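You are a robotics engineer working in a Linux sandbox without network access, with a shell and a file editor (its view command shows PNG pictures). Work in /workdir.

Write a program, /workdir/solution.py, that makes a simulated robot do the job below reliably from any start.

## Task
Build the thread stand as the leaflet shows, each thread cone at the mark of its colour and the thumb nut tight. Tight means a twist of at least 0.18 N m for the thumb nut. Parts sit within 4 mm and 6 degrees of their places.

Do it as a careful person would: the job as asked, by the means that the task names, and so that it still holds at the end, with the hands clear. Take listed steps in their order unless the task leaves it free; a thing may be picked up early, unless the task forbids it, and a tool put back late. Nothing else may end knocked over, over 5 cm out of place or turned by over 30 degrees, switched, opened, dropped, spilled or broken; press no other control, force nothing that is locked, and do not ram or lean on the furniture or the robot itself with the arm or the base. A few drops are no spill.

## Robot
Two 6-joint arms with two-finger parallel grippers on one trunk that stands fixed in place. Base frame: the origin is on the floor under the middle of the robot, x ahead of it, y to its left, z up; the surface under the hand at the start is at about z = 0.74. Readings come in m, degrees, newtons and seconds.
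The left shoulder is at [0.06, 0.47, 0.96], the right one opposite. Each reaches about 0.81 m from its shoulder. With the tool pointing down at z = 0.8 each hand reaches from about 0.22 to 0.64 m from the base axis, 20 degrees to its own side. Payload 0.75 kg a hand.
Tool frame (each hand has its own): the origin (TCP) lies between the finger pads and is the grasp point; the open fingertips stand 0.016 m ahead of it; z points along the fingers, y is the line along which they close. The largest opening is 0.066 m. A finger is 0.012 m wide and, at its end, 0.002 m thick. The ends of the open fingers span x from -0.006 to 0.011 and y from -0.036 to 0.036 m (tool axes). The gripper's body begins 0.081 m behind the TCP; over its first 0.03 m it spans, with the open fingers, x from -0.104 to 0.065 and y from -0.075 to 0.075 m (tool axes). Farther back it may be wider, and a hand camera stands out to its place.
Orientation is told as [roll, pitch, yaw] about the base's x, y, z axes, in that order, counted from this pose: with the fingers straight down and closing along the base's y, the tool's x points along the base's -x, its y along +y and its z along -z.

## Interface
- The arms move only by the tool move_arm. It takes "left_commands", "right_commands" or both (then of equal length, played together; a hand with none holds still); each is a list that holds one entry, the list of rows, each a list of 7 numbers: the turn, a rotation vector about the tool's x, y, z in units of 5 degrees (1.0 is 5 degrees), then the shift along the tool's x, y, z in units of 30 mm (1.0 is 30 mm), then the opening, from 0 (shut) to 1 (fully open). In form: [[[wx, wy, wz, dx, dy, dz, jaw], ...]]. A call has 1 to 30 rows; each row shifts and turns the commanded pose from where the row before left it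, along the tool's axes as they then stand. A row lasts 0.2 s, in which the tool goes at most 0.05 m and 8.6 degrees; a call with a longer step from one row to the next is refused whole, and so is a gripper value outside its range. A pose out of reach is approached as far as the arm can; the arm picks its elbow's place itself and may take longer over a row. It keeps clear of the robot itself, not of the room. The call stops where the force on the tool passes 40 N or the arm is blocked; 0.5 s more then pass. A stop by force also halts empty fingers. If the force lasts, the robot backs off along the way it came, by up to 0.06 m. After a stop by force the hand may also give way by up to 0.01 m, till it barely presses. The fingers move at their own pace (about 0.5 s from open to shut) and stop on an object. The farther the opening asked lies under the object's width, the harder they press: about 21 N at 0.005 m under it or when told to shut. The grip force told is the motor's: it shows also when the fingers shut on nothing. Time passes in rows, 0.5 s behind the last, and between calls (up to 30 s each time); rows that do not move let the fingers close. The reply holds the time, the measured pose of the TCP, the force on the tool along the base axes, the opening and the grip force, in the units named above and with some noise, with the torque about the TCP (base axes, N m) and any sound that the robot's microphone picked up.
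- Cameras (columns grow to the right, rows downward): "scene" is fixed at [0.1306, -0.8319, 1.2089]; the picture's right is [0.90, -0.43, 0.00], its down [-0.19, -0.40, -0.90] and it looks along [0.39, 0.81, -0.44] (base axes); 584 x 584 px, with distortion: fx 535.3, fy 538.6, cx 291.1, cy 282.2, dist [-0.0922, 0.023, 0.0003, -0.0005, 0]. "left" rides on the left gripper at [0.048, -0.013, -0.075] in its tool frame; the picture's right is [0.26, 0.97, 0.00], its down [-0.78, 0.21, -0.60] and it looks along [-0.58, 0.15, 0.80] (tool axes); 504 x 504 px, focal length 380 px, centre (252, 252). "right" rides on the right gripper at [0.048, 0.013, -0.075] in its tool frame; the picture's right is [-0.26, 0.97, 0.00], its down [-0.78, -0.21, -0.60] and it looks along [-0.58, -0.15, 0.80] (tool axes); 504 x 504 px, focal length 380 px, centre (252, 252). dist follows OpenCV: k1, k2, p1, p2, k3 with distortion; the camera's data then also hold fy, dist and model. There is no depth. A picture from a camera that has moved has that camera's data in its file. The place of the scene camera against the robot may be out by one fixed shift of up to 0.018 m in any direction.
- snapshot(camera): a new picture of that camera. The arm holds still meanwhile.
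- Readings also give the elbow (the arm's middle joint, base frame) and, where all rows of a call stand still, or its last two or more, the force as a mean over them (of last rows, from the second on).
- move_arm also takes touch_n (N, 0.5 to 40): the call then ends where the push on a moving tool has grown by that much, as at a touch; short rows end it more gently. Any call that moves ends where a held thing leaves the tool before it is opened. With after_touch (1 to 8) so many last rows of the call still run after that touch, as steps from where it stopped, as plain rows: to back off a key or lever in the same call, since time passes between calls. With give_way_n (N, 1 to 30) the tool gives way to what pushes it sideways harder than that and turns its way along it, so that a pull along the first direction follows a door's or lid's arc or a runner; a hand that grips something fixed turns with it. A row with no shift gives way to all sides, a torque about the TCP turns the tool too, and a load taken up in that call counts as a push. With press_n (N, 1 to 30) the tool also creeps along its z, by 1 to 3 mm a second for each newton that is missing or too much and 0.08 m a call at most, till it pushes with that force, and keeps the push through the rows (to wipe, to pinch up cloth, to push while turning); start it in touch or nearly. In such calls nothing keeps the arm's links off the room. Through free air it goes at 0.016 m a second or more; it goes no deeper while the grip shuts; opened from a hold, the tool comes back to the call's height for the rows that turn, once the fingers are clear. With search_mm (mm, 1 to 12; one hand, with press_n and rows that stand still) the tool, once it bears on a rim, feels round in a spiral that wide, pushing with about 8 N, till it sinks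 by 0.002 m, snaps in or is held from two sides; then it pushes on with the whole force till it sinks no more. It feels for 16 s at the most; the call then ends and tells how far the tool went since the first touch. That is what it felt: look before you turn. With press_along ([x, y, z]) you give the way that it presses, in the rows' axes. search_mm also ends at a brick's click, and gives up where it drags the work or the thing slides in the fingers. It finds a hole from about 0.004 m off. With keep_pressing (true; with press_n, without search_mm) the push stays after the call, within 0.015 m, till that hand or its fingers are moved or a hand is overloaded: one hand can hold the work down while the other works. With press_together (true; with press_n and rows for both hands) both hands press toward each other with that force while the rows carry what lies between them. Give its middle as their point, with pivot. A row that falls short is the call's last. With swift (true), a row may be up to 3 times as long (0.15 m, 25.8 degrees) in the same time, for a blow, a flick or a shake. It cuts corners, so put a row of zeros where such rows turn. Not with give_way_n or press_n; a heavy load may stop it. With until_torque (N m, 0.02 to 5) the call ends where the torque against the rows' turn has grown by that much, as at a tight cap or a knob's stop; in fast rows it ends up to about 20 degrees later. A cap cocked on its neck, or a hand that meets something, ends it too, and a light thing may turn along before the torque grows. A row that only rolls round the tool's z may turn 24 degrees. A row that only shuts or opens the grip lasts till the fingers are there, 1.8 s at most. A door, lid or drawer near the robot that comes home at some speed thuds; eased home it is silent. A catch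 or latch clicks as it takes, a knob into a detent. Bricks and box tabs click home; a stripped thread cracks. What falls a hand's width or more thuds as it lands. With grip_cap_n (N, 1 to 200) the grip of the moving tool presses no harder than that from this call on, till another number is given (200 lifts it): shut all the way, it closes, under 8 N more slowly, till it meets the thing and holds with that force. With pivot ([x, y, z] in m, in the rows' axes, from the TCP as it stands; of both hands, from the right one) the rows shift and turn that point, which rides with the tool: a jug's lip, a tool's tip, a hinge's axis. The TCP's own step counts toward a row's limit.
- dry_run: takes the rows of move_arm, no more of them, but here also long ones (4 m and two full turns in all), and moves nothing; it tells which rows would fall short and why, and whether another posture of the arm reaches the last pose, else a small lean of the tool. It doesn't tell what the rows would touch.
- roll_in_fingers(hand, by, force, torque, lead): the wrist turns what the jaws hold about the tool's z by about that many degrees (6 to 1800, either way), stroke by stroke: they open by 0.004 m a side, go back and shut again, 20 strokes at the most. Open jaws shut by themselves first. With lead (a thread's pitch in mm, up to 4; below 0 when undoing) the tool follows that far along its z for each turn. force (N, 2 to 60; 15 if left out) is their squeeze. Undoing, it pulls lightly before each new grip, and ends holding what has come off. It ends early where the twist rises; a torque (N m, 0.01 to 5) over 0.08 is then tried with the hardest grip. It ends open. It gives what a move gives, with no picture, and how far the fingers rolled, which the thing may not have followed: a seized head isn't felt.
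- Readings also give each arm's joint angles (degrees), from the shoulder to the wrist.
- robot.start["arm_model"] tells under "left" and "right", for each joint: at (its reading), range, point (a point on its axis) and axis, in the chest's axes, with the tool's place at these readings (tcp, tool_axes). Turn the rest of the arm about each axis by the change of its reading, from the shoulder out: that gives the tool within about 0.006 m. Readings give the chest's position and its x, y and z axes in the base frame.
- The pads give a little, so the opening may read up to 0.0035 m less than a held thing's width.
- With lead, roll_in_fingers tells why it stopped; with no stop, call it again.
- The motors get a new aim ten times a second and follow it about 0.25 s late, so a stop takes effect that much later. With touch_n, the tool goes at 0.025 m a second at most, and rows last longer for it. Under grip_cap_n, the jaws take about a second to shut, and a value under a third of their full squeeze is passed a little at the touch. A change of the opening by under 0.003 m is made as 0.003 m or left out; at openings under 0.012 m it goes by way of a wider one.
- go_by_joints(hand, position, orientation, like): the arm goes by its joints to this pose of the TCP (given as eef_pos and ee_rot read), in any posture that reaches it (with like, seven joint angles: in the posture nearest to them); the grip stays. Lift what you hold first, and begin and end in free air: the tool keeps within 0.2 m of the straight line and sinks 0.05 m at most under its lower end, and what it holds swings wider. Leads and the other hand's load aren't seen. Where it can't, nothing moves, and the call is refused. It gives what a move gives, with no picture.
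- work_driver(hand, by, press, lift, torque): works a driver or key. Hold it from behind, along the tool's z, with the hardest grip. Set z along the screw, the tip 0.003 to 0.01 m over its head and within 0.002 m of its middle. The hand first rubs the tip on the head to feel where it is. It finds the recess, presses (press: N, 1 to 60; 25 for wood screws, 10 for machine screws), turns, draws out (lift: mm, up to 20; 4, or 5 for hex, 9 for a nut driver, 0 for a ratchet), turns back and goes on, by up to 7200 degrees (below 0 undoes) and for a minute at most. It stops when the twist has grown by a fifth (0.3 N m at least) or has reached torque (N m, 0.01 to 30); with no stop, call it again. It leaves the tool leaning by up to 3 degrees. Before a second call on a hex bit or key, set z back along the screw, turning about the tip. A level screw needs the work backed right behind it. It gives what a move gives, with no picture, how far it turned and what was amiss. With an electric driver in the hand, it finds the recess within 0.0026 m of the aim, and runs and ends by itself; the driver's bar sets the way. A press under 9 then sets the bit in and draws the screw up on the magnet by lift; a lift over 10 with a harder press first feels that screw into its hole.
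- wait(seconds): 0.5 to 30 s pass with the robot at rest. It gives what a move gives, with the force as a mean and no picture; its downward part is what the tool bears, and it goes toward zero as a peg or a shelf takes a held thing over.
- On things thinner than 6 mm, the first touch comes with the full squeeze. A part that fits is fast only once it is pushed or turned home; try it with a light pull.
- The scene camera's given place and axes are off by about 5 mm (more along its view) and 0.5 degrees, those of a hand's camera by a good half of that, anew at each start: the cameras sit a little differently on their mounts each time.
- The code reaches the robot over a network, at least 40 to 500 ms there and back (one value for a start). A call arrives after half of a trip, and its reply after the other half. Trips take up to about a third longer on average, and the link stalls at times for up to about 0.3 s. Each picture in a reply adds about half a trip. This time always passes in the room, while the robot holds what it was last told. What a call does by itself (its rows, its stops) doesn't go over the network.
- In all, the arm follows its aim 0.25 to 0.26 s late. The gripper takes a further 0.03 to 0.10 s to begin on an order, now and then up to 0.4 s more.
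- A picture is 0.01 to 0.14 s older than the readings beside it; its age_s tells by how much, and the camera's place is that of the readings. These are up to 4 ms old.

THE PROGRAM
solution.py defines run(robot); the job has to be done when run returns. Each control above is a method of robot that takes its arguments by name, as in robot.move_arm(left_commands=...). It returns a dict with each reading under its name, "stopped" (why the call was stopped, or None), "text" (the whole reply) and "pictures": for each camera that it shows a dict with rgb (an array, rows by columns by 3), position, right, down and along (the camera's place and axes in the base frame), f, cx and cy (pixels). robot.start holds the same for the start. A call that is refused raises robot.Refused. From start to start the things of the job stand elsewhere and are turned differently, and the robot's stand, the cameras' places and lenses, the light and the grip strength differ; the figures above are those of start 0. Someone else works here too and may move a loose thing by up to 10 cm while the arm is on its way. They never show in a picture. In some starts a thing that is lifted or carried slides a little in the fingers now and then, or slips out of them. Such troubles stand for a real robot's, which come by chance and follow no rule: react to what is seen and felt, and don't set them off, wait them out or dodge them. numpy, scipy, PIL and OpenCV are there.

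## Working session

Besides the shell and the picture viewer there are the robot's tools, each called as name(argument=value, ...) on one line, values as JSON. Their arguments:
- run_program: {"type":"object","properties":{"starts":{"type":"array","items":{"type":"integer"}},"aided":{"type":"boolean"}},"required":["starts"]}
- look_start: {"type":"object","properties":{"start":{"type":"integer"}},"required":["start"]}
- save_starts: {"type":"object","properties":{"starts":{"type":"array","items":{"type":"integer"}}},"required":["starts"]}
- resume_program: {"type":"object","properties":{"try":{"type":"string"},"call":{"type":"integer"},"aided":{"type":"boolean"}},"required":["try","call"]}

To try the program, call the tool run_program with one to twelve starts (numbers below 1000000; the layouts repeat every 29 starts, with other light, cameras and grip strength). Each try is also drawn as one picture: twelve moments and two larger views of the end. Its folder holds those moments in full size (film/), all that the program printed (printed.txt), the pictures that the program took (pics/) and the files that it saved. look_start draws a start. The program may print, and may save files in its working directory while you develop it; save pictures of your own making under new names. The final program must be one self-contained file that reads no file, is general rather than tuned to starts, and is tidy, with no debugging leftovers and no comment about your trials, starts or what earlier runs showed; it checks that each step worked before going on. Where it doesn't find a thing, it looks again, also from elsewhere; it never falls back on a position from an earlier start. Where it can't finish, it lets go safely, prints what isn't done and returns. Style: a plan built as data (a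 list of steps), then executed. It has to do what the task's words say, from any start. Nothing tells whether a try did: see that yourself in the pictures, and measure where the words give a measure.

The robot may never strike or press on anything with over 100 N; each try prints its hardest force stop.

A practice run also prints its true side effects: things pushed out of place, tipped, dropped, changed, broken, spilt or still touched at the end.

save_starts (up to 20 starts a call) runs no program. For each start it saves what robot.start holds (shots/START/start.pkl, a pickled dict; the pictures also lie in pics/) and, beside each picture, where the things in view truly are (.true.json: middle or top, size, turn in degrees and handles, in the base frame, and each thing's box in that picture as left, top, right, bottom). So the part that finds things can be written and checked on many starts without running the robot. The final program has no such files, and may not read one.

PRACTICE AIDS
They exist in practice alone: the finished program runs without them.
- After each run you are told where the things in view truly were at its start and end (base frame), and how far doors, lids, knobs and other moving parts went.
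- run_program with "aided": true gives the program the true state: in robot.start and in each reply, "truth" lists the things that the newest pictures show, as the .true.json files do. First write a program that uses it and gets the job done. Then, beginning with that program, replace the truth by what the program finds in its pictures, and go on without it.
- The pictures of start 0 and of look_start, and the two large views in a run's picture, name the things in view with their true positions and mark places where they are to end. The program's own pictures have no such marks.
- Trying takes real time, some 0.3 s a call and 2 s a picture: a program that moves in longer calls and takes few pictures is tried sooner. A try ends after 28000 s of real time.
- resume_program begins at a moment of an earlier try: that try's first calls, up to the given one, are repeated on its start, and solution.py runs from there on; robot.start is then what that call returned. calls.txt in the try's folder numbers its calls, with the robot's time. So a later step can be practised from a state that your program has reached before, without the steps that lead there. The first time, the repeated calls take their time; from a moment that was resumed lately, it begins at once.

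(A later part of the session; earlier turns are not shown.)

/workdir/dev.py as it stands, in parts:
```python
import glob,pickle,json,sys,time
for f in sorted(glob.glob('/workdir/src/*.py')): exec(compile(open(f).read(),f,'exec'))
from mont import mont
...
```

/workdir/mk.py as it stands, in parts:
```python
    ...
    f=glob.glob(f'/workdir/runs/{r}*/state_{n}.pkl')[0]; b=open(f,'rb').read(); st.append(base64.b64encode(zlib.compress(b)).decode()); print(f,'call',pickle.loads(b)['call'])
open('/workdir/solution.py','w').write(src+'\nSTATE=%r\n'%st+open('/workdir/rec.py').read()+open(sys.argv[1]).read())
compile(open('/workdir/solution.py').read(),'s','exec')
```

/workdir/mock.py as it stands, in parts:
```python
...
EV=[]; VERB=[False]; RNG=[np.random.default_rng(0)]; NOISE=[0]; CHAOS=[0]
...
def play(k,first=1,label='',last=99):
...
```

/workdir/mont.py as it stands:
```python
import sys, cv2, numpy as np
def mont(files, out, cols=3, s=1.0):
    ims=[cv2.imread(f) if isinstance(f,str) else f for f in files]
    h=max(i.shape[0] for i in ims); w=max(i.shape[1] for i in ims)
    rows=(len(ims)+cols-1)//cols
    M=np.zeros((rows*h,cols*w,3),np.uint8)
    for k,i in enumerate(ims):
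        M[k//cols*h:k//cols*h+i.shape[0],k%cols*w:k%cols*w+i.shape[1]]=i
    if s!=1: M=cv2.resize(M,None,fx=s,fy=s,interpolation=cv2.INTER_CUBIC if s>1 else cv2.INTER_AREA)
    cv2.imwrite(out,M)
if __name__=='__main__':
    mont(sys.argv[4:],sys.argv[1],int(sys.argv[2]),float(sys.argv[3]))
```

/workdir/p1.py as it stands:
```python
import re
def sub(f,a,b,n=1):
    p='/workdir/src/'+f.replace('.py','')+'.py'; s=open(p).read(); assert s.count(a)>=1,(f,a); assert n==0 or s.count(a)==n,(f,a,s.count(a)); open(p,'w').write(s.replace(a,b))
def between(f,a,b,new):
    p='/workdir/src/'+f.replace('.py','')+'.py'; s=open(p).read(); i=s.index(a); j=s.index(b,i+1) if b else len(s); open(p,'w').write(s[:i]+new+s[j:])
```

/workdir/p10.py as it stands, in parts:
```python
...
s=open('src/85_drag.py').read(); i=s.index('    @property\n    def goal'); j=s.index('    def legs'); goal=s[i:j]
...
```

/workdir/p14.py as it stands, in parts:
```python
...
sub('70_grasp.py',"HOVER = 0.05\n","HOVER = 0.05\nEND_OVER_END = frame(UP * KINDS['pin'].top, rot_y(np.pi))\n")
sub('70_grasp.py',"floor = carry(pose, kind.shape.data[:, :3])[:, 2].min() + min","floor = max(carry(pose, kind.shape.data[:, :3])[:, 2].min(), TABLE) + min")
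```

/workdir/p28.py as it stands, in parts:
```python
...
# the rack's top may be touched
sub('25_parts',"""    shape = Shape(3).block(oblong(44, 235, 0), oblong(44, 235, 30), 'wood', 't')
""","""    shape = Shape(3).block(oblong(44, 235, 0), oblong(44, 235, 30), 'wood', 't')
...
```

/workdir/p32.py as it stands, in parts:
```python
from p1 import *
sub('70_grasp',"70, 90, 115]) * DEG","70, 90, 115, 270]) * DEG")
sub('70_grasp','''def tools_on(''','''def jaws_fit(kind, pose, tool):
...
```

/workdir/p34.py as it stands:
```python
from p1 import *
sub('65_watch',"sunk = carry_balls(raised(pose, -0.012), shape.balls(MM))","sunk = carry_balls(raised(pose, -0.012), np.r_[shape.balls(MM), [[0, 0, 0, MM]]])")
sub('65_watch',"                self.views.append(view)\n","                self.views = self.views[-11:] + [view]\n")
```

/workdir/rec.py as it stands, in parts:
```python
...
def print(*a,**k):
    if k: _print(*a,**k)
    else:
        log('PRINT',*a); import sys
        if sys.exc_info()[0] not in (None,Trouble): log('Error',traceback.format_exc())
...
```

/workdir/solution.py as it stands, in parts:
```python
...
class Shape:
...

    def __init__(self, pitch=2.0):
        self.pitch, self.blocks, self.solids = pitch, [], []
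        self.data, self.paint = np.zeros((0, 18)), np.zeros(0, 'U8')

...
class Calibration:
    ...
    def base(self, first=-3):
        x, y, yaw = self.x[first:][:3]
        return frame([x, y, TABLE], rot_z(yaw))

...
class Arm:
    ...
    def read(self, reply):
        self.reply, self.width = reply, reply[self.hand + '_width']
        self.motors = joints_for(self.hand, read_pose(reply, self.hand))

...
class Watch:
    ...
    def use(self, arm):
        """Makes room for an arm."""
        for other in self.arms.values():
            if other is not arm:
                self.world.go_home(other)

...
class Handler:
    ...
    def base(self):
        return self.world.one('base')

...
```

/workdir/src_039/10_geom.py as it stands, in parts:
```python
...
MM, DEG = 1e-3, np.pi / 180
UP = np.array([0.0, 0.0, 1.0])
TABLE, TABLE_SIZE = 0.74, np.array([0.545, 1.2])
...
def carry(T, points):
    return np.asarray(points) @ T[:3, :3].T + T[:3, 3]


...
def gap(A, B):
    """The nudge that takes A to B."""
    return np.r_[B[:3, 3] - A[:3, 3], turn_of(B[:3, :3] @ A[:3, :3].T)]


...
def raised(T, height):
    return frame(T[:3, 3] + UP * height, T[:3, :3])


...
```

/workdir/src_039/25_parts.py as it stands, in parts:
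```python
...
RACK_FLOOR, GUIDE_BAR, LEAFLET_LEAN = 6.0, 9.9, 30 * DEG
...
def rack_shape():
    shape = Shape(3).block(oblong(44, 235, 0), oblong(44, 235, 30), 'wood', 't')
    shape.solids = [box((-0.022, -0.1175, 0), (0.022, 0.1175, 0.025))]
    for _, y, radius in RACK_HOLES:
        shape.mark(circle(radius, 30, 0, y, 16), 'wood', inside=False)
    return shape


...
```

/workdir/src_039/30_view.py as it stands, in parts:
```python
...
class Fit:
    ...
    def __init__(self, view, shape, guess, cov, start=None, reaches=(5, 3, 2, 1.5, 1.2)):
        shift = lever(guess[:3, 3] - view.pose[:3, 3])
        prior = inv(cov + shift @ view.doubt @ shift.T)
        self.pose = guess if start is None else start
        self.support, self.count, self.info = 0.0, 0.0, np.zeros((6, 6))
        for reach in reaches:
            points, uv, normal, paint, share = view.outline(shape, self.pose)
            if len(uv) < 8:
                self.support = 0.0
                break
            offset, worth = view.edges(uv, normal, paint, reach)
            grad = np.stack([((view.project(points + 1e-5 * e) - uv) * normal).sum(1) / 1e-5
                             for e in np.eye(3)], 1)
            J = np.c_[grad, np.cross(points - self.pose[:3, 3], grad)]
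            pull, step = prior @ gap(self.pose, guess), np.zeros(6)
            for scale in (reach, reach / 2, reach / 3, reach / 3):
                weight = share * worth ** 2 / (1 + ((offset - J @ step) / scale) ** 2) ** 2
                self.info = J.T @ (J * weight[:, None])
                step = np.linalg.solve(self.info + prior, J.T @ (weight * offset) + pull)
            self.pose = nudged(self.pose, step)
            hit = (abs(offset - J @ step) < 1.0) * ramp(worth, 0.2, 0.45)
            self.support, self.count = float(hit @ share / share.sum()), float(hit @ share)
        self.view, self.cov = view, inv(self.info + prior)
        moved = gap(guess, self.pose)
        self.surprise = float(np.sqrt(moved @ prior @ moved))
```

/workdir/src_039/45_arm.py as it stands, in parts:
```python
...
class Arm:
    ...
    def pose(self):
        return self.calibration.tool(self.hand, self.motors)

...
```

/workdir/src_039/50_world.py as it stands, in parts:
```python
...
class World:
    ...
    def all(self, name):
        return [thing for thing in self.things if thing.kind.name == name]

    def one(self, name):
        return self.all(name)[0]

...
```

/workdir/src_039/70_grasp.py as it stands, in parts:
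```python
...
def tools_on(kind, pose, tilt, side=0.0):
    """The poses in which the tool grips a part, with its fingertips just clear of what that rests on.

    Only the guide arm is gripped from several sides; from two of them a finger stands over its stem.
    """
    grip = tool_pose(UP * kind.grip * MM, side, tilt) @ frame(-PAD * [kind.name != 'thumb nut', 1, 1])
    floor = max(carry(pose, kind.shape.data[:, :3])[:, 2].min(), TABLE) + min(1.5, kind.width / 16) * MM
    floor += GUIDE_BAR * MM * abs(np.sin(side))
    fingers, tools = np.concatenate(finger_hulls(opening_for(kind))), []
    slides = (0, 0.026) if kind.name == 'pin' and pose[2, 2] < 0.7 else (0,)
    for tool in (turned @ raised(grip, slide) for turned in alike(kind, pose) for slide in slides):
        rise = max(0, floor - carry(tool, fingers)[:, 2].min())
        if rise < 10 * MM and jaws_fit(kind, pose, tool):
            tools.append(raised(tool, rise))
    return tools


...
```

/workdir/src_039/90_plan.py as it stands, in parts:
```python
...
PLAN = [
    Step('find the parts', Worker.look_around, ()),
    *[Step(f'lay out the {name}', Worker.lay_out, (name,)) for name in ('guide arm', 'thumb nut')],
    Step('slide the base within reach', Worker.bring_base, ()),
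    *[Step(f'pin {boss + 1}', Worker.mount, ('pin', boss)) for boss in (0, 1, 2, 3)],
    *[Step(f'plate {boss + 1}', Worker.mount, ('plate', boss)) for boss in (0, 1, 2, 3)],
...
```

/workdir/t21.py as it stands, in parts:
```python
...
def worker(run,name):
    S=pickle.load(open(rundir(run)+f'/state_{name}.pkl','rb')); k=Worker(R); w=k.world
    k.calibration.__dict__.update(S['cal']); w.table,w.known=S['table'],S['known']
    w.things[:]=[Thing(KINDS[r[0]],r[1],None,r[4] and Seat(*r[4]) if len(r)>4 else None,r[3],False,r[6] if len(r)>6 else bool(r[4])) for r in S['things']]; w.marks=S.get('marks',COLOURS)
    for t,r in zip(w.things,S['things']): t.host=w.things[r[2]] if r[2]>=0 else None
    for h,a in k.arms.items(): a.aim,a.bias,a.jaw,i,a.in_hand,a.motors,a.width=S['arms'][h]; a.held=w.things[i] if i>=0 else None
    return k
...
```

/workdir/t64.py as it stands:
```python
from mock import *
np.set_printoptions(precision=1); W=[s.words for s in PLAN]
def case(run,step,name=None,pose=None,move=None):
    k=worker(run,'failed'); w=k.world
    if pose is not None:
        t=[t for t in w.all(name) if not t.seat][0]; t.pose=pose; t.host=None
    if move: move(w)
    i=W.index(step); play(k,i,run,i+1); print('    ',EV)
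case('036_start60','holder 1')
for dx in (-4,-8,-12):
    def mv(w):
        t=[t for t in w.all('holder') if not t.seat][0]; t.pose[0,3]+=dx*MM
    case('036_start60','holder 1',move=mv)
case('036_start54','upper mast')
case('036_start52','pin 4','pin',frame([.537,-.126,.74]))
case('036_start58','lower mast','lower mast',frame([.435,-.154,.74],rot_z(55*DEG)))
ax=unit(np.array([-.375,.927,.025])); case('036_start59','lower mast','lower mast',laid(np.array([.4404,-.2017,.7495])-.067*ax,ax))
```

```bash
cd /workdir && cat > p35.py <<'EOF'
from p1 import *
sub('70_grasp','''    floor = max(carry(pose, kind.shape.data[:, :3])[:, 2].min(), TABLE) + min(1.5, kind.width / 16) * MM
    floor += GUIDE_BAR * MM * abs(np.sin(side))
''','''    floor = carry(pose, kind.shape.data[:, :3])[:, 2].min()
    if pose[2, 2] < 0.7:
        floor = max(floor, carry(pose, UP * kind.grip * MM)[2] - kind.width * MM / 2)
    floor = max(floor, TABLE) + (min(1.5, kind.width / 16) + GUIDE_BAR * abs(np.sin(side))) * MM
''')
EOF
python p35.py; cat > t68.py <<'EOF'
from mock import *
np.set_printoptions(precision=1); W=[s.words for s in PLAN]
for dz in (0,-1,-2,-3):
    k=worker('039_start67','failed'); t=[t for t in k.world.all('pin') if not t.seat][0]; t.pose=raised(t.pose,dz*MM); print(t.pose[:3,2:].T*1000,k.world.one('rack').place/MM,t.host)
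    i=W.index('pin 4'); play(k,i,'dz %d'%dz,i+1); print('   ',EV)
EOF
OMP_NUM_THREADS=1 python t68.py
```

```text
[[ -80.2  994.4   68.4]
 [ 491.4 -241.   768.4]] [ 500.6 -262.8  740.4] None
dz 0 FAILED pin 4 1s picks 0 steep [] ['PRINT pin 4: the pin cannot be reached']
    ['PRINT pin 4: the pin cannot be reached', 'PRINT pin 4: the pin cannot be reached', 'PRINT pin 4: the pin cannot be reached']
[[ -80.2  994.4   68.4]
 [ 491.4 -241.   767.4]] [ 500.6 -262.8  740.4] None
dz -1 FAILED pin 4 1s picks 0 steep [] ['PRINT pin 4: the pin cannot be reached']
    ['PRINT pin 4: the pin cannot be reached', 'PRINT pin 4: the pin cannot be reached', 'PRINT pin 4: the pin cannot be reached']
[[ -80.2  994.4   68.4]
 [ 491.4 -241.   766.4]] [ 500.6 -262.8  740.4] None
dz -2 FAILED pin 4 1s picks 0 steep [] ['PRINT pin 4: the pin cannot be reached']
    ['PRINT pin 4: the pin cannot be reached', 'PRINT pin 4: the pin cannot be reached', 'PRINT pin 4: the pin cannot be reached']
[[ -80.2  994.4   68.4]
 [ 491.4 -241.   765.4]] [ 500.6 -262.8  740.4] None
dz -3 FAILED pin 4 1s picks 0 steep [] ['PRINT pin 4: the pin cannot be reached']
    ['PRINT pin 4: the pin cannot be reached', 'PRINT pin 4: the pin cannot be reached', 'PRINT pin 4: the pin cannot be reached']
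```

```bash
cd /workdir && cat > p36.py <<'EOF'
from p1 import *
sub('25_parts',"(0.022, 0.1175, 0.025))]","(0.022, 0.1175, 0.021))]      # fingertips may touch its top")
EOF
python p36.py; OMP_NUM_THREADS=1 python t68.py | grep -v '^ *\[ *\[\|^ \['; OMP_NUM_THREADS=1 python t64.py
```

```text
dz 0 OK 33s picks 1 steep ['pin r 60 [ 491. -241.]'] []
    ['pick pin r 60 [ 491. -241.]']
dz -1 OK 35s picks 1 steep ['pin r 60 [ 491. -241.]'] []
    ['pick pin r 60 [ 491. -241.]']
dz -2 OK 39s picks 1 steep ['pin r 60 [ 491. -241.]'] []
    ['pick pin r 60 [ 491. -241.]']
dz -3 OK 29s picks 1 steep ['pin r 60 [ 491. -241.]'] []
    ['pick pin r 60 [ 491. -241.]']
036_start60 OK 3s picks 1 steep [] []
     ['pick holder l 28 [206. 261.]']
036_start60 OK 3s picks 1 steep [] []
     ['pick holder l 28 [202. 261.]']
036_start60 OK 2s picks 1 steep [] []
     ['pick holder l 28 [198. 261.]']
036_start60 FAILED holder 1 3s picks 0 steep [] ['PRINT holder 1: the holder cannot be reached']
     ['PRINT holder 1: the holder cannot be reached', 'PRINT holder 1: the holder cannot be reached', 'PRINT holder 1: the holder cannot be reached']
036_start54 OK 1s picks 1 steep ['upper mast r 42 [ 474. -243.]'] []
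     ['pick upper mast r 42 [ 474. -243.]']
036_start52 OK 0s picks 1 steep [] []
     ['pick pin r 10 [ 537. -126.]']
036_start58 OK 1s picks 1 steep [] []
     ['pick lower mast r 0 [ 435. -154.]']
036_start59 OK 16s picks 3 steep ['lower mast r 90 [ 466. -264.]', 'lower mast r 42 [ 316. -254.]'] []
     ['pick lower mast r 90 [ 466. -264.]', 'put [ 316. -254.]', 'pick lower mast r 42 [ 316. -254.]', 'put [ 346. -344.]', 'pick lower mast r 0 [ 346. -344.]']
```

```bash
cd /workdir && cat > src/00_head.py <<'EOF'
"""Builds the thread stand.

The job is the list PLAN at the end of this file. The hands' cameras find the parts by fitting edge models to their
pictures, and calibrate the arms on the base. Both hands slide the base to where they both reach it. Then each part is
gripped, measured in the fingers, set on its mate and looked at there; one that slips or is moved is searched for.
"""
EOF
cat > final.py <<'EOF'
import glob,re,ast,collections
parts=[open(f).read().strip('\n') for f in sorted(glob.glob('/workdir/src/*.py'))]
s=parts[0]+'\n'+'\n\n\n'.join(parts[1:])+'\n'
s=re.sub(r'\n{4,}','\n\n\n',s)
open('/workdir/solution.py','w').write(s)
T=ast.parse(s); use=collections.Counter()
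for n in ast.walk(T):
    if isinstance(n,ast.Name) and isinstance(n.ctx,ast.Load): use[n.id]+=1
    if isinstance(n,ast.Attribute) and isinstance(n.ctx,ast.Load): use[n.attr]+=1
for n in ast.walk(T):
    names=[]
    if isinstance(n,(ast.FunctionDef,ast.ClassDef)): names=[n.name]
    if isinstance(n,ast.Name) and isinstance(n.ctx,ast.Store): names=[n.id]
    if isinstance(n,ast.Attribute) and isinstance(n.ctx,ast.Store): names=[n.attr]
    if isinstance(n,ast.alias): names=[(n.asname or n.name)]
    for x in names:
        if not use[x] and x not in('_','__init__','run'): print('unused',x,getattr(n,'lineno',0))
    if isinstance(n,ast.FunctionDef):
        loads={m.id for m in ast.walk(n) if isinstance(m,ast.Name) and isinstance(m.ctx,ast.Load)}
        for x in {a.arg for a in n.args.args}|{m.id for m in ast.walk(n) if isinstance(m,ast.Name) and isinstance(m.ctx,ast.Store)}:
            if x not in loads and x not in('_','self'): print('local unused',n.name,x)
print(len(s.split('\n')),'lines; long:',[i+1 for i,l in enumerate(s.split('\n')) if len(l)>120])
EOF
python final.py; grep -n -i "truth\|open(\|pickle\|debug\|trial\|start [0-9]" solution.py; grep -n "^# ---" solution.py; grep -n "glob\|src" dev.py | head -5
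```

```text
unused surprise 745
2538 lines; long: []
19:# ------------------------------------------------------------------ geometry
118:# ------------------------------------------------------------------ the robot's build
249:# ------------------------------------------------------------------ edge models
376:# ------------------------------------------------------------------ the parts (mm, z up from the foot)
518:# ------------------------------------------------------------------ pictures
748:# ------------------------------------------------------------------ calibration
869:# ------------------------------------------------------------------ moving an arm
1057:# ------------------------------------------------------------------ the table, and ways through it
1219:# ------------------------------------------------------------------ finding things
1725:# ------------------------------------------------------------------ choosing grips
1907:# ------------------------------------------------------------------ handling parts
2469:# ------------------------------------------------------------------ the job
1:import glob,pickle,json,sys,time
2:for f in sorted(glob.glob('/workdir/src/*.py')): exec(compile(open(f).read(),f,'exec'))
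61:def rundir(run): return sorted(d for d in glob.glob(f'/workdir/runs/{run}*') if '_start' not in run or d.endswith(run))[0]
69:    P=sorted([p for p in glob.glob(dr+'/pics/*.png') if not os.path.basename(p).startswith('000')],key=lambda p:int(os.path.basename(p).split('_')[0]))
71:    E=dr+'/end.pkl' if os.path.exists(dr+'/end.pkl') else max(glob.glob(dr+'/state_*.pkl'),key=os.path.getmtime,default=None)
```

```bash
cd /workdir && cat > p37.py <<'EOF'
from p1 import *
sub('30_view','''        moved = gap(guess, self.pose)
        self.surprise = float(np.sqrt(moved @ prior @ moved))
''','')
for f,t in (('65_watch','watching the table'),('85_drag','sliding the base'),('87_fit','fitting parts')):
    p='src/%s.py'%f; s=open(p).read().lstrip('\n'); open(p,'w').write('\n\n# '+'-'*66+' '+t+'\n\n'+s)
EOF
python p37.py; grep -n surprise *.py | grep -v "^solution\|^p[0-9]" | head -3; python final.py; rm -rf src_040; cp -r src src_040
export OMP_NUM_THREADS=1; L=($(cat lay.txt))
(nohup sh -c "python t53.py 039_start64 039_start66 039_start89 039_start90; python t63.py 039; python mock.py -n2 ${L[*]:0:12}" > o1.txt 2>&1 &) ; (nohup python mock.py -n2 ${L[@]:12} > o2.txt 2>&1 &); sleep 570; cut -c1-200 o1.txt o2.txt
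```

```text
2542 lines; long: []
039_start64 28s miss [] extra [] low [(np.float64(0.72), 'blue cone'), (np.float64(0.77), 'plate'), (np.float64(0.78), 'plate')] True
039_start66 32s miss [] extra [] low [(np.float64(0.7), 'plate'), (np.float64(0.74), 'blue cone'), (np.float64(0.74), 'plate')] True
039_start89 35s miss [] extra [] low [(np.float64(0.73), 'blue cone'), (np.float64(0.76), 'thumb nut'), (np.float64(0.79), 'red cone')] True
039_start90 33s miss [] extra [] low [(np.float64(0.76), 'plate')] True
039_start64 89 holder  1 0.89(0)[267.  55. 759.]0 0s
039_start64 260 pin  1 0.73(0)[ 502. -238.  795.]0 0s
039_start64 595 red cone lying 2 0.50(4) 0.72(3)[301. 330. 763.]132 11s
039_start64 635 red cone  1 0.84(0)[364. 471. 795.]1 0s
039_start65 101 blue cone lying 2 0.50(4) 0.72(1)[299. 222. 762.]-151 9s
039_start65 141 blue cone lying 2 0.50(4) 0.60(2)[332. 304. 762.]-92 10s
039_start65 265 pin  1 0.93(0)[449. -96. 790.]0 1s
039_start65 658 orange cone  2 0.68(0)[445. 342. 795.]0 0.70(0)[445. 342. 795.]0 3s
039_start66 646 red cone  2 0.65(0)[433. 227. 795.]0 0.80(0)[433. 227. 794.]7 10s
039_start66 772 upper mast  1 0.87(0)[ 471. -196.  811.]4 0s
039_start67 221 pin lying 3 0.50(18) 0.42 0.80(2)[ 487. -191.  772.]95 36s
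039_start89 196 pin lying 2 0.50(3) 0.65(1)[388. -52. 744.]71 19s
039_start89 623 orange cone  1 0.77(0)[643. 329. 795.]0 0s
039_start90 292 pin lying 2 0.50(6) 0.63(0)[ 527. -221.  744.]53 17s
039_start90 326 pin lying 3 0.54(225) 0.46(47) 0.75(0)[ 288. -205.  744.]-0 27s
039_start90 671 orange cone  1 0.83(0)[614. 399. 795.]-0 0s
036_start58 OK 62s picks 23 steep [] []
036_start59 OK 67s picks 25 steep [] []
036_start60 OK 66s picks 23 steep [] ['PRINT plate 1: the plate cannot be brought to its place as it is held']
035_start41 OK 62s picks 23 steep [] []
033_start13 OK 105s picks 30 steep [] []
035_start43 OK 75s picks 23 steep ['holder l 42 [746. 366.]'] ['PRINT holder 1: no free way for the left arm']
035_start44 OK 60s picks 25 steep [] []
035_start45 OK 58s picks 23 steep [] []
033_start17 OK 65s picks 22 steep [] []
035_start47 OK 78s picks 24 steep [] []
```

```bash
cd /workdir && for i in $(seq 114); do pgrep -f "mock.py" >/dev/null || break; sleep 5; done; grep -c OK o1.txt o2.txt; grep -h "FAILED\|PRINT" o1.txt o2.txt | cut -c1-200; pgrep -f mock.py
```

```text
o1.txt:11
o2.txt:14
036_start60 OK 66s picks 23 steep [] ['PRINT plate 1: the plate cannot be brought to its place as it is held']
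035_start35 OK 78s picks 23 steep [] ['PRINT plate 1: the plate cannot be brought to its place as it is held']
034_start37 OK 119s picks 27 steep [] ['PRINT plate 1: the plate cannot be brought to its place as it is held']
033_start9 OK 67s picks 25 steep [] ['PRINT holder 4: the holder cannot be brought to its place as it is held']
035_start43 OK 75s picks 23 steep ['holder l 42 [746. 366.]'] ['PRINT holder 1: no free way for the left arm']
035_start48 OK 88s picks 27 steep [] ['PRINT holder 4: the holder cannot be brought to its place as it is held']
036_start52 OK 132s picks 34 steep [] ['PRINT holder 4: the holder cannot be brought to its place as it is held']
23805
23807
```

```bash
cd /workdir && for i in $(seq 114); do pgrep -f "python mock.py" >/dev/null || break; sleep 5; done; grep -c OK o1.txt o2.txt; grep -h "FAILED" o1.txt o2.txt | cut -c1-200; python final.py; md5sum solution.py; cp solution.py final_040.py; tail -n 50 solution.py
```

```text
o1.txt:12
o2.txt:14
2542 lines; long: []
aaf38088b129a5212d2629ba64294023  solution.py

    def give_up(self):
        """Puts down what is held and draws the hands back, as far as that goes."""
        for arm, _ in product(self.arms.values(), range(3)):
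            with suppress(*FAULTS, self.robot.Refused):
                self.check_grip(arm)
                if arm.held:
                    self.set_down(arm)
                self.world.go_home(arm)


Step = namedtuple('Step', 'words action arguments')

PLAN = [
    Step('find the parts', Worker.look_around, ()),
    *[Step(f'lay out the {name}', Worker.lay_out, (name,)) for name in ('guide arm', 'thumb nut')],
    Step('slide the base within reach', Worker.bring_base, ()),
    *[Step(f'pin {boss + 1}', Worker.mount, ('pin', boss)) for boss in (0, 1, 2, 3)],
    *[Step(f'plate {boss + 1}', Worker.mount, ('plate', boss)) for boss in (0, 1, 2, 3)],
    *[Step(f'holder {boss + 1}', Worker.mount, ('holder', boss)) for boss in (3, 2, 1, 0)],
    *[Step(f'cone {boss + 1}', Worker.mount, ('cone', boss)) for boss in (3, 2, 1, 0)],
    Step('lower mast', Worker.mount, ('lower mast',)),
    Step('upper mast', Worker.mount, ('upper mast',)),
    Step('guide arm', Worker.mount, ('guide arm',)),
    Step('thumb nut', Worker.screw_on, ('thumb nut',)),
    Step('hands clear', Worker.stand_clear, ()),
]
TRIES = 9


def carry_out(worker, step):
    """Tries a step until it has worked; tells whether it has."""
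    for _ in range(TRIES):
        try:
            worker.recover()
            step.action(worker, *step.arguments)
            return True
        except (*FAULTS, worker.robot.Refused) as trouble:
            print(f'{step.words}: {trouble}')
    return False


def run(robot):
    worker = Worker(robot)
    for done, step in enumerate(PLAN):
        if not carry_out(worker, step):
            worker.give_up()
            print('Not done: ' + ', '.join(step.words for step in PLAN[done:]) + '.')
            return
    print('The thread stand is built.')
```

```bash
cd /workdir && ps aux | grep mock | cut -c1-150; tail -n 8 o2.txt | cut -c1-200; wc -l o2.txt; L=($(cat lay.txt)); echo ${#L[@]} ${L[@]:12}
```

```text
agent    24336  0.0  0.0   4320  2628 ?        S    23:29   0:00 grep mock
035_start47 OK 78s picks 24 steep [] []
035_start48 OK 88s picks 27 steep [] ['PRINT holder 4: the holder cannot be brought to its place as it is held']
033_start20 OK 101s picks 32 steep ['pin r 42 [ 683. -227.]'] []
033_start21 OK 82s picks 25 steep [] []
035_start51 OK 74s picks 24 steep [] []
036_start52 OK 132s picks 34 steep [] ['PRINT holder 4: the holder cannot be brought to its place as it is held']
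036_start53 OK 72s picks 24 steep [] []
036_start54 OK 77s picks 26 steep [] []
14 o2.txt
29 035_start41 033_start13 035_start43 035_start44 035_start45 033_start17 035_start47 035_start48 033_start20 033_start21 035_start51 036_start52 036_start53 036_start54 036_start55 034_start56 034_start57
```

```bash
cd /workdir && for i in $(seq 100); do kill -0 23807 2>/dev/null || break; sleep 5; done; tail -n 3 o2.txt | cut -c1-200; md5sum solution.py
```

```text
036_start55 OK 50s picks 24 steep [] []
034_start56 OK 38s picks 25 steep [] []
034_start57 OK 50s picks 27 steep [] ['PRINT holder 4: the holder cannot be brought to its place as it is held']
aaf38088b129a5212d2629ba64294023  solution.py
```

run_program(starts=[100,101,102,103,104], aided=false)

```text
start 100: the program ran to its end; ended at 2025 s after 963 calls; force stops 0; side effects: none; picture: runs/040_start100/film.png
truly, at the start (base frame, m): thread stand base middle [0.55, 0.058, 0.768], turned -88.0 degrees; spool pin middle [0.596, -0.184, 0.796], turned -90.0 degrees; spool plate middle [0.39, -0.398, 0.744], turned -139.0 degrees; cone holder middle [0.427, 0.233, 0.759], turned 178.0 degrees; blue thread cone middle [0.593, 0.352, 0.795], turned 117.0 degrees; spool pin middle [0.596, -0.219, 0.796], turned -90.0 degrees; spool plate middle [0.338, -0.3, 0.744], turned -32.0 degrees; cone holder middle [0.51, 0.35, 0.759], turned -118.0 degrees; orange thread cone middle [0.712, 0.317, 0.795], turned -70.0 degrees; spool pin middle [0.596, -0.254, 0.796], turned -90.0 degrees; spool plate middle [0.398, -0.183, 0.744], turned -41.0 degrees; cone holder middle [0.745, 0.413, 0.759], turned -4.0 degrees; red thread cone middle [0.545, 0.267, 0.795], turned -173.0 degrees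; spool pin middle [0.596, -0.289, 0.796], turned -90.0 degrees; spool plate middle [0.469, -0.308, 0.744], turned 77.0 degrees; cone holder middle [0.368, 0.256, 0.759], turned -156.0 degrees
truly, at the end (base frame, m): thread stand base middle [0.374, -0.086, 0.768], turned -88.0 degrees; blue thread cone middle [0.359, 0.024, 0.836], turned 74.0 degrees; spool plate middle [0.361, -0.049, 0.776], turned 40.0 degrees; orange thread cone middle [0.361, -0.048, 0.836], turned -113.0 degrees; spool plate middle [0.358, 0.024, 0.776], turned -41.0 degrees; red thread cone middle [0.364, -0.125, 0.836], turned -20.0 degrees; spool plate middle [0.365, -0.197, 0.776], turned 109.0 degrees; green thread cone middle [0.365, -0.197, 0.836], turned 29.0 degrees; lower mast middle [0.419, -0.084, 0.82], turned 2.0 degrees; upper mast middle [0.418, -0.084, 0.914], turned 1.0 degrees; thread guide middle [0.392, -0.085, 0.956], turned -89.0 degrees; thumb nut middle [0.418, -0.084, 0.974], turned 178.0 degrees; pin block middle [0.588, -0.285, 0.754], turned -89.0 degrees
The thumb nut took a twist of about 0.35 N m.
The thread stand is built.

start 101: the program ran to its end; ended at 1723 s after 857 calls; force stops 0; side effects: none; picture: runs/040_start101/film.png
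truly, at the start (base frame, m): thread stand base middle [0.495, 0.045, 0.768], turned -90.0 degrees; spool pin middle [0.502, -0.202, 0.796], turned -105.0 degrees; spool plate middle [0.335, -0.238, 0.744], turned -74.0 degrees; cone holder middle [0.55, 0.395, 0.759], turned 87.0 degrees; blue thread cone middle [0.353, 0.297, 0.795], turned -125.0 degrees; spool pin middle [0.493, -0.235, 0.796], turned -105.0 degrees; spool plate middle [0.341, -0.148, 0.744], turned -61.0 degrees; cone holder middle [0.537, 0.24, 0.759], turned -102.0 degrees; orange thread cone middle [0.611, 0.312, 0.795], turned 158.0 degrees; spool pin middle [0.484, -0.269, 0.796], turned -105.0 degrees; spool plate middle [0.692, -0.25, 0.744], turned 91.0 degrees; cone holder middle [0.74, 0.374, 0.759], turned -36.0 degrees; red thread cone middle [0.46, 0.27, 0.795], turned 30.0 degrees; spool pin middle [0.475, -0.303, 0.796], turned -105.0 degrees; spool plate middle [0.669, -0.445, 0.744], turned 167.0 degrees; cone holder middle [0.323, 0.406, 0.759], turned 13.0 degrees
truly, at the end (base frame, m): thread stand base middle [0.323, -0.042, 0.768], turned -85.0 degrees; spool plate middle [0.308, -0.005, 0.776], turned -11.0 degrees; blue thread cone middle [0.301, 0.068, 0.836], turned -151.0 degrees; orange thread cone middle [0.307, -0.007, 0.836], turned 117.0 degrees; spool plate middle [0.321, -0.152, 0.776], turned -145.0 degrees; red thread cone middle [0.315, -0.081, 0.836], turned -12.0 degrees; spool plate middle [0.302, 0.068, 0.776], turned -144.0 degrees; green thread cone middle [0.32, -0.154, 0.836], turned 123.0 degrees; lower mast middle [0.369, -0.038, 0.82], turned 5.0 degrees; upper mast middle [0.367, -0.038, 0.914], turned 5.0 degrees; thread guide middle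 [0.34, -0.04, 0.956], turned -86.0 degrees; thumb nut middle [0.366, -0.038, 0.974], turned -10.0 degrees; pin block middle [0.474, -0.297, 0.754], turned -104.0 degrees
The thumb nut took a twist of about 0.26 N m.
The thread stand is built.

start 102: the program ran to its end; ended at 1792 s after 929 calls; force stops 0; side effects: none; picture: runs/040_start102/film.png
truly, at the start (base frame, m): thread stand base middle [0.488, 0.029, 0.768], turned -93.0 degrees; spool pin middle [0.554, -0.171, 0.796], turned -88.0 degrees; spool plate middle [0.357, -0.237, 0.744], turned 168.0 degrees; cone holder middle [0.402, 0.451, 0.759], turned 20.0 degrees; blue thread cone middle [0.374, 0.381, 0.795], turned -100.0 degrees; spool pin middle [0.555, -0.206, 0.796], turned -88.0 degrees; spool plate middle [0.396, -0.376, 0.744], turned -165.0 degrees; cone holder middle [0.332, 0.314, 0.759], turned -18.0 degrees; orange thread cone middle [0.639, 0.256, 0.795], turned -79.0 degrees; spool pin middle [0.555, -0.241, 0.796], turned -88.0 degrees; spool plate middle [0.471, -0.19, 0.744], turned -130.0 degrees; cone holder middle [0.506, 0.275, 0.759], turned -79.0 degrees; red thread cone middle [0.387, 0.24, 0.795], turned -56.0 degrees; spool pin middle [0.556, -0.276, 0.796], turned -88.0 degrees; spool plate middle [0.315, -0.388, 0.744], turned -4.0 degrees; cone holder middle [0.587, 0.392, 0.759], turned -26.0 degrees
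truly, at the end (base frame, m): thread stand base middle [0.328, -0.05, 0.768], turned -87.0 degrees; spool plate middle [0.309, 0.061, 0.776], turned 172.0 degrees; blue thread cone middle [0.309, 0.061, 0.836], turned -141.0 degrees; spool pin middle [0.309, 0.061, 0.802], turned -118.0 degrees; spool plate middle [0.314, -0.013, 0.776], turned -65.0 degrees; orange thread cone middle [0.315, -0.015, 0.836], turned -119.0 degrees; spool plate middle [0.318, -0.087, 0.776], turned -96.0 degrees; red thread cone middle [0.319, -0.09, 0.836], turned -103.0 degrees; spool plate middle [0.322, -0.161, 0.776], turned 30.0 degrees; green thread cone middle [0.323, -0.16, 0.836], turned -104.0 degrees; lower mast middle [0.374, -0.047, 0.82], turned -87.0 degrees; upper mast middle [0.373, -0.047, 0.914], turned 3.0 degrees; thread guide middle [0.346, -0.048, 0.956], turned -87.0 degrees; thumb nut middle [0.372, -0.047, 0.974], turned 108.0 degrees; pin block middle [0.552, -0.269, 0.754], turned -88.0 degrees
slide the base within reach: the left arm was stopped: stopped in row 9 (left hand): the held thing left the tool; the commanded pose is now the measured one
cone 4: the right arm was stopped: stopped in row 4 (right hand): the held thing left the tool; the commanded pose is now the measured one
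The thumb nut took a twist of about 0.35 N m.
The thread stand is built.

start 103: the program ran to its end; ended at 1599 s after 835 calls; force stops 0; side effects: none; picture: runs/040_start103/film.png
truly, at the start (base frame, m): thread stand base middle [0.457, 0.036, 0.768], turned -91.0 degrees; spool pin middle [0.422, -0.184, 0.796], turned -58.0 degrees; spool plate middle [0.33, -0.218, 0.744], turned -72.0 degrees; cone holder middle [0.335, 0.233, 0.759], turned -113.0 degrees; blue thread cone middle [0.396, 0.322, 0.795], turned 8.0 degrees; spool pin middle [0.441, -0.214, 0.796], turned -58.0 degrees; spool plate middle [0.287, -0.378, 0.744], turned -18.0 degrees; cone holder middle [0.368, 0.435, 0.759], turned -26.0 degrees; orange thread cone middle [0.525, 0.348, 0.795], turned -81.0 degrees; spool pin middle [0.459, -0.244, 0.796], turned -58.0 degrees; spool plate middle [0.627, -0.372, 0.744], turned -97.0 degrees; cone holder middle [0.464, 0.41, 0.759], turned 23.0 degrees; red thread cone middle [0.491, 0.254, 0.795], turned -115.0 degrees; spool pin middle [0.478, -0.273, 0.796], turned -58.0 degrees; spool plate middle [0.72, -0.26, 0.744], turned -138.0 degrees; cone holder middle [0.301, 0.353, 0.759], turned 77.0 degrees
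truly, at the end (base frame, m): thread stand base middle [0.301, -0.027, 0.768], turned -86.0 degrees; spool plate middle [0.282, 0.083, 0.776], turned 24.0 degrees; blue thread cone middle [0.283, 0.083, 0.836], turned -20.0 degrees; orange thread cone middle [0.287, 0.008, 0.836], turned -136.0 degrees; spool plate middle [0.286, 0.009, 0.776], turned 27.0 degrees; red thread cone middle [0.291, -0.064, 0.836], turned -155.0 degrees; spool plate middle [0.295, -0.138, 0.776], turned 75.0 degrees; green thread cone middle [0.296, -0.138, 0.836], turned 120.0 degrees; lower mast middle [0.346, -0.024, 0.82], turned 4.0 degrees; upper mast middle [0.345, -0.024, 0.914], turned 3.0 degrees; thread guide middle [0.318, -0.025, 0.956], turned -88.0 degrees; thumb nut middle [0.344, -0.024, 0.974], turned 107.0 degrees; pin block middle [0.47, -0.27, 0.754], turned -57.0 degrees
The thumb nut took a twist of about 0.36 N m.
The thread stand is built.

start 104: the program ran to its end; ended at 1659 s after 820 calls; force stops 0; side effects: none; picture: runs/040_start104/film.png
truly, at the start (base frame, m): thread stand base middle [0.432, 0.024, 0.768], turned -88.0 degrees; spool pin middle [0.493, -0.173, 0.796], turned -95.0 degrees; spool plate middle [0.28, -0.405, 0.744], turned 71.0 degrees; cone holder middle [0.263, 0.248, 0.759], turned -97.0 degrees; blue thread cone middle [0.478, 0.356, 0.795], turned -151.0 degrees; spool pin middle [0.49, -0.208, 0.796], turned -95.0 degrees; spool plate middle [0.611, -0.282, 0.744], turned 97.0 degrees; cone holder middle [0.418, 0.438, 0.759], turned 45.0 degrees; orange thread cone middle [0.613, 0.337, 0.795], turned 176.0 degrees; spool pin middle [0.487, -0.243, 0.796], turned -95.0 degrees; spool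 plate middle [0.332, -0.273, 0.744], turned -58.0 degrees; cone holder middle [0.272, 0.304, 0.759], turned -83.0 degrees; red thread cone middle [0.46, 0.252, 0.795], turned 51.0 degrees; spool pin middle [0.484, -0.277, 0.796], turned -95.0 degrees; spool plate middle [0.258, -0.174, 0.744], turned 145.0 degrees; cone holder middle [0.287, 0.401, 0.759], turned 68.0 degrees
truly, at the end (base frame, m): thread stand base middle [0.296, -0.022, 0.768], turned -87.0 degrees; spool pin middle [0.278, 0.088, 0.802], turned -130.0 degrees; spool plate middle [0.289, -0.134, 0.776], turned 39.0 degrees; blue thread cone middle [0.276, 0.089, 0.836], turned 161.0 degrees; spool plate middle [0.285, -0.059, 0.776], turned 123.0 degrees; orange thread cone middle [0.283, 0.013, 0.836], turned -151.0 degrees; spool plate middle [0.283, 0.014, 0.776], turned -86.0 degrees; red thread cone middle [0.287, -0.06, 0.836], turned 11.0 degrees; spool plate middle [0.277, 0.088, 0.776], turned 112.0 degrees; green thread cone middle [0.291, -0.133, 0.836], turned -172.0 degrees; lower mast middle [0.342, -0.019, 0.819], turned -86.0 degrees; upper mast middle [0.342, -0.02, 0.914], turned 5.0 degrees; thread guide middle [0.315, -0.022, 0.956], turned -86.0 degrees; thumb nut middle [0.341, -0.02, 0.974], turned -94.0 degrees; pin block middle [0.481, -0.271, 0.754], turned -95.0 degrees
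slide the base within reach: the plate is not at its place
cone 1: the left arm was stopped: stopped in row 6 (left hand): the held thing left the tool; the commanded pose is now the measured one
The thumb nut took a twist of about 0.36 N m.
The thread stand is built.
```

run_program(starts=[105,106,107,108,109], aided=false)

```text
start 105: the program ran to its end; ended at 1782 s after 883 calls; force stops 0; side effects: none; picture: runs/041_start105/film.png
truly, at the start (base frame, m): thread stand base middle [0.446, 0.038, 0.768], turned -89.0 degrees; spool pin middle [0.48, -0.157, 0.796], turned -84.0 degrees; spool plate middle [0.225, -0.137, 0.744], turned -144.0 degrees; cone holder middle [0.436, 0.251, 0.759], turned -180.0 degrees; blue thread cone middle [0.395, 0.35, 0.795], turned -89.0 degrees; spool pin middle [0.483, -0.192, 0.796], turned -84.0 degrees; spool plate middle [0.295, -0.468, 0.744], turned 7.0 degrees; cone holder middle [0.294, 0.422, 0.759], turned -160.0 degrees; orange thread cone middle [0.538, 0.312, 0.795], turned 171.0 degrees; spool pin middle [0.487, -0.226, 0.796], turned -84.0 degrees; spool plate middle [0.579, -0.34, 0.744], turned -14.0 degrees; cone holder middle [0.422, 0.425, 0.759], turned 67.0 degrees; red thread cone middle [0.335, 0.242, 0.795], turned -112.0 degrees; spool pin middle [0.491, -0.261, 0.796], turned -84.0 degrees; spool plate middle [0.311, -0.307, 0.744], turned 27.0 degrees; cone holder middle [0.689, 0.476, 0.759], turned -47.0 degrees
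truly, at the end (base frame, m): thread stand base middle [0.29, -0.025, 0.768], turned -87.0 degrees; spool plate middle [0.273, 0.085, 0.776], turned -22.0 degrees; blue thread cone middle [0.273, 0.085, 0.836], turned -130.0 degrees; spool plate middle [0.283, -0.137, 0.776], turned -34.0 degrees; orange thread cone middle [0.276, 0.012, 0.836], turned 113.0 degrees; spool plate middle [0.28, -0.063, 0.776], turned -55.0 degrees; red thread cone middle [0.279, -0.064, 0.836], turned -136.0 degrees; spool plate middle [0.277, 0.012, 0.776], turned -2.0 degrees; green thread cone middle [0.284, -0.139, 0.836], turned -80.0 degrees; lower mast middle [0.336, -0.023, 0.819], turned 4.0 degrees; upper mast middle [0.336, -0.023, 0.914], turned 5.0 degrees; thread guide middle [0.309, -0.025, 0.956], turned -86.0 degrees; thumb nut middle [0.336, -0.023, 0.974], turned 43.0 degrees; pin block middle [0.481, -0.258, 0.754], turned -84.0 degrees
The thumb nut took a twist of about 0.32 N m.
The thread stand is built.

start 106: the program ran to its end; ended at 1857 s after 861 calls; force stops 0; side effects: none; picture: runs/041_start106/film.png
truly, at the start (base frame, m): thread stand base middle [0.498, 0.082, 0.768], turned -88.0 degrees; spool pin middle [0.552, -0.115, 0.796], turned -88.0 degrees; spool plate middle [0.311, -0.331, 0.744], turned 114.0 degrees; cone holder middle [0.373, 0.353, 0.759], turned 32.0 degrees; blue thread cone middle [0.512, 0.39, 0.795], turned -80.0 degrees; spool pin middle [0.553, -0.15, 0.796], turned -88.0 degrees; spool plate middle [0.693, -0.409, 0.744], turned -120.0 degrees; cone holder middle [0.557, 0.3, 0.759], turned -109.0 degrees; orange thread cone middle [0.625, 0.382, 0.795], turned 76.0 degrees;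 spool pin middle [0.555, -0.185, 0.796], turned -88.0 degrees; spool plate middle [0.399, -0.163, 0.744], turned 157.0 degrees; cone holder middle [0.313, 0.315, 0.759], turned 141.0 degrees; red thread cone middle [0.452, 0.298, 0.795], turned -105.0 degrees; spool pin middle [0.556, -0.22, 0.796], turned -88.0 degrees; spool plate middle [0.415, -0.37, 0.744], turned -57.0 degrees; cone holder middle [0.332, 0.451, 0.759], turned -24.0 degrees
truly, at the end (base frame, m): thread stand base middle [0.328, -0.045, 0.768], turned -88.0 degrees; spool plate middle [0.317, -0.083, 0.776], turned 146.0 degrees; blue thread cone middle [0.311, 0.064, 0.836], turned -124.0 degrees; spool plate middle [0.319, -0.157, 0.776], turned -73.0 degrees; orange thread cone middle [0.315, -0.009, 0.836], turned 32.0 degrees; spool plate middle [0.315, -0.009, 0.776], turned -143.0 degrees; red thread cone middle [0.319, -0.083, 0.836], turned -136.0 degrees; spool plate middle [0.312, 0.065, 0.776], turned -28.0 degrees; green thread cone middle [0.32, -0.156, 0.836], turned 108.0 degrees; lower mast middle [0.374, -0.044, 0.82], turned 2.0 degrees; upper mast middle [0.373, -0.044, 0.914], turned 2.0 degrees; thread guide middle [0.346, -0.044, 0.956], turned -89.0 degrees; thumb nut middle [0.372, -0.044, 0.974], turned 125.0 degrees
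holder 4: the holder is not at its place
The thumb nut took a twist of about 0.38 N m.
The thread stand is built.

start 107: the program ran to its end; ended at 2273 s after 997 calls; force stops 0; side effects: none; picture: runs/041_start107/film.png
truly, at the start (base frame, m): thread stand base middle [0.582, 0.089, 0.768], turned -94.0 degrees; spool pin middle [0.685, -0.153, 0.796], turned -89.0 degrees; spool plate middle [0.45, -0.378, 0.744], turned -11.0 degrees; cone holder middle [0.454, 0.318, 0.759], turned 96.0 degrees; blue thread cone middle [0.544, 0.405, 0.795], turned -95.0 degrees; spool pin middle [0.685, -0.188, 0.796], turned -89.0 degrees; spool plate middle [0.436, -0.243, 0.744], turned -57.0 degrees; cone holder middle [0.401, 0.274, 0.759], turned -11.0 degrees; orange thread cone middle [0.625, 0.362, 0.795], turned 85.0 degrees; spool pin middle [0.686, -0.223, 0.796], turned -89.0 degrees; spool plate middle [0.412, -0.136, 0.744], turned 61.0 degrees; cone holder middle [0.504, 0.305, 0.759], turned -71.0 degrees; red thread cone middle [0.576, 0.285, 0.795], turned -173.0 degrees; spool pin middle [0.687, -0.258, 0.796], turned -89.0 degrees; spool plate middle [0.531, -0.151, 0.744], turned -176.0 degrees; cone holder middle [0.398, 0.345, 0.759], turned -69.0 degrees
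truly, at the end (base frame, m): thread stand base middle [0.42, -0.124, 0.768], turned -90.0 degrees; spool plate middle [0.408, -0.013, 0.776], turned 17.0 degrees; blue thread cone middle [0.41, -0.013, 0.836], turned -138.0 degrees; spool plate middle [0.408, -0.087, 0.776], turned 15.0 degrees; orange thread cone middle [0.409, -0.089, 0.836], turned 86.0 degrees; spool plate middle [0.408, -0.235, 0.776], turned 45.0 degrees; red thread cone middle [0.408, -0.161, 0.836], turned -15.0 degrees; spool plate middle [0.409, -0.161, 0.776], turned -148.0 degrees; green thread cone middle [0.409, -0.236, 0.836], turned -99.0 degrees; lower mast middle [0.465, -0.124, 0.82], turned -90.0 degrees; upper mast middle [0.464, -0.124, 0.914], turned -90.0 degrees; thread guide middle [0.437, -0.124, 0.956], turned -90.0 degrees; thumb nut middle [0.463, -0.124, 0.974], turned 8.0 degrees
The thumb nut took a twist of about 0.31 N m.
The thread stand is built.

start 108: the program ran to its end; ended at 1769 s after 908 calls; force stops 0; side effects: none; picture: runs/041_start108/film.png
truly, at the start (base frame, m): thread stand base middle [0.448, 0.092, 0.768], turned -88.0 degrees; spool pin middle [0.505, -0.111, 0.796], turned -93.0 degrees; spool plate middle [0.289, -0.182, 0.744], turned 52.0 degrees; cone holder middle [0.268, 0.226, 0.759], turned -52.0 degrees; blue thread cone middle [0.448, 0.319, 0.795], turned -105.0 degrees; spool pin middle [0.503, -0.146, 0.796], turned -93.0 degrees; spool plate middle [0.317, -0.414, 0.744], turned -91.0 degrees; orange thread cone middle [0.601, 0.336, 0.795], turned -171.0 degrees; spool pin middle [0.502, -0.181, 0.796], turned -93.0 degrees; spool plate middle [0.397, -0.256, 0.744], turned 149.0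 degrees; cone holder middle [0.375, 0.471, 0.759], turned 115.0 degrees; spool pin middle [0.5, -0.216, 0.796], turned -93.0 degrees; spool plate middle [0.267, -0.287, 0.744], turned 170.0 degrees; cone holder middle [0.266, 0.341, 0.759], turned 55.0 degrees; green thread cone middle [0.46, 0.498, 0.795], turned -28.0 degrees; lower mast middle [0.496, -0.301, 0.813], turned -93.0 degrees
truly, at the end (base frame, m): thread stand base middle [0.287, -0.022, 0.768], turned -88.0 degrees; spool plate middle [0.273, 0.014, 0.776], turned 24.0 degrees; blue thread cone middle [0.27, 0.089, 0.836], turned -147.0 degrees; spool plate middle [0.276, -0.059, 0.776], turned -103.0 degrees; orange thread cone middle [0.273, 0.014, 0.836], turned 146.0 degrees; spool plate middle [0.27, 0.089, 0.776], turned -104.0 degrees; red thread cone middle [0.277, -0.06, 0.836], turned -24.0 degrees; spool plate middle [0.281, -0.133, 0.776], turned 128.0 degrees; green thread cone middle [0.281, -0.134, 0.836], turned -66.0 degrees; lower mast middle [0.333, -0.02, 0.82], turned 3.0 degrees; upper mast middle [0.332, -0.02, 0.914], turned 3.0 degrees; thread guide middle [0.305, -0.02, 0.956], turned -89.0 degrees; thumb nut middle [0.331, -0.019, 0.974], turned 129.0 degrees; pin block middle [0.49, -0.213, 0.754], turned -91.0 degrees
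The thumb nut took a twist of about 0.29 N m.
The thread stand is built.

start 109: the program ran to its end; ended at 1774 s after 855 calls; force stops 0; side effects: none; picture: runs/041_start109/film.png
truly, at the start (base frame, m): thread stand base middle [0.427, 0.058, 0.768], turned -94.0 degrees; spool pin middle [0.503, -0.167, 0.796], turned -94.0 degrees; spool plate middle [0.269, -0.175, 0.744], turned -100.0 degrees; cone holder middle [0.424, 0.453, 0.759], turned 126.0 degrees; blue thread cone middle [0.442, 0.351, 0.795], turned 101.0 degrees; spool pin middle [0.5, -0.202, 0.796], turned -94.0 degrees; spool plate middle [0.28, -0.399, 0.744], turned -12.0 degrees; cone holder middle [0.589, 0.509, 0.759], turned 128.0 degrees; orange thread cone middle [0.675, 0.32, 0.795], turned 56.0 degrees; spool pin middle [0.498, -0.236, 0.796], turned -94.0 degrees; spool plate middle [0.389, -0.151, 0.744], turned 156.0 degrees; cone holder middle [0.423, 0.275, 0.759], turned -29.0 degrees; red thread cone middle [0.491, 0.263, 0.795], turned -100.0 degrees; spool pin middle [0.495, -0.271, 0.796], turned -94.0 degrees; spool plate middle [0.361, -0.288, 0.744], turned 137.0 degrees; cone holder middle [0.611, 0.398, 0.759], turned 24.0 degrees
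truly, at the end (base frame, m): thread stand base middle [0.286, -0.021, 0.768], turned -87.0 degrees; spool pin middle [0.268, 0.089, 0.802], turned -110.0 degrees; spool plate middle [0.276, -0.059, 0.776], turned 102.0 degrees; blue thread cone middle [0.267, 0.09, 0.836], turned 60.0 degrees; spool plate middle [0.28, -0.134, 0.776], turned -40.0 degrees; orange thread cone middle [0.273, 0.014, 0.836], turned 14.0 degrees; spool plate middle [0.268, 0.089, 0.776], turned -117.0 degrees; red thread cone middle [0.276, -0.059, 0.836], turned -142.0 degrees; spool plate middle [0.272, 0.015, 0.776], turned 109.0 degrees; green thread cone middle [0.28, -0.133, 0.836], turned -133.0 degrees; lower mast middle [0.332, -0.019, 0.819], turned 4.0 degrees; upper mast middle [0.332, -0.019, 0.914], turned 6.0 degrees; thread guide middle [0.306, -0.021, 0.956], turned -85.0 degrees; thumb nut middle [0.332, -0.019, 0.974], turned -46.0 degrees; pin block middle [0.488, -0.267, 0.754], turned -93.0 degrees
plate 1: the right arm was stopped: stopped in row 5 (right hand): the held thing left the tool; the commanded pose is now the measured one
The thumb nut took a twist of about 0.36 N m.
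The thread stand is built.
```

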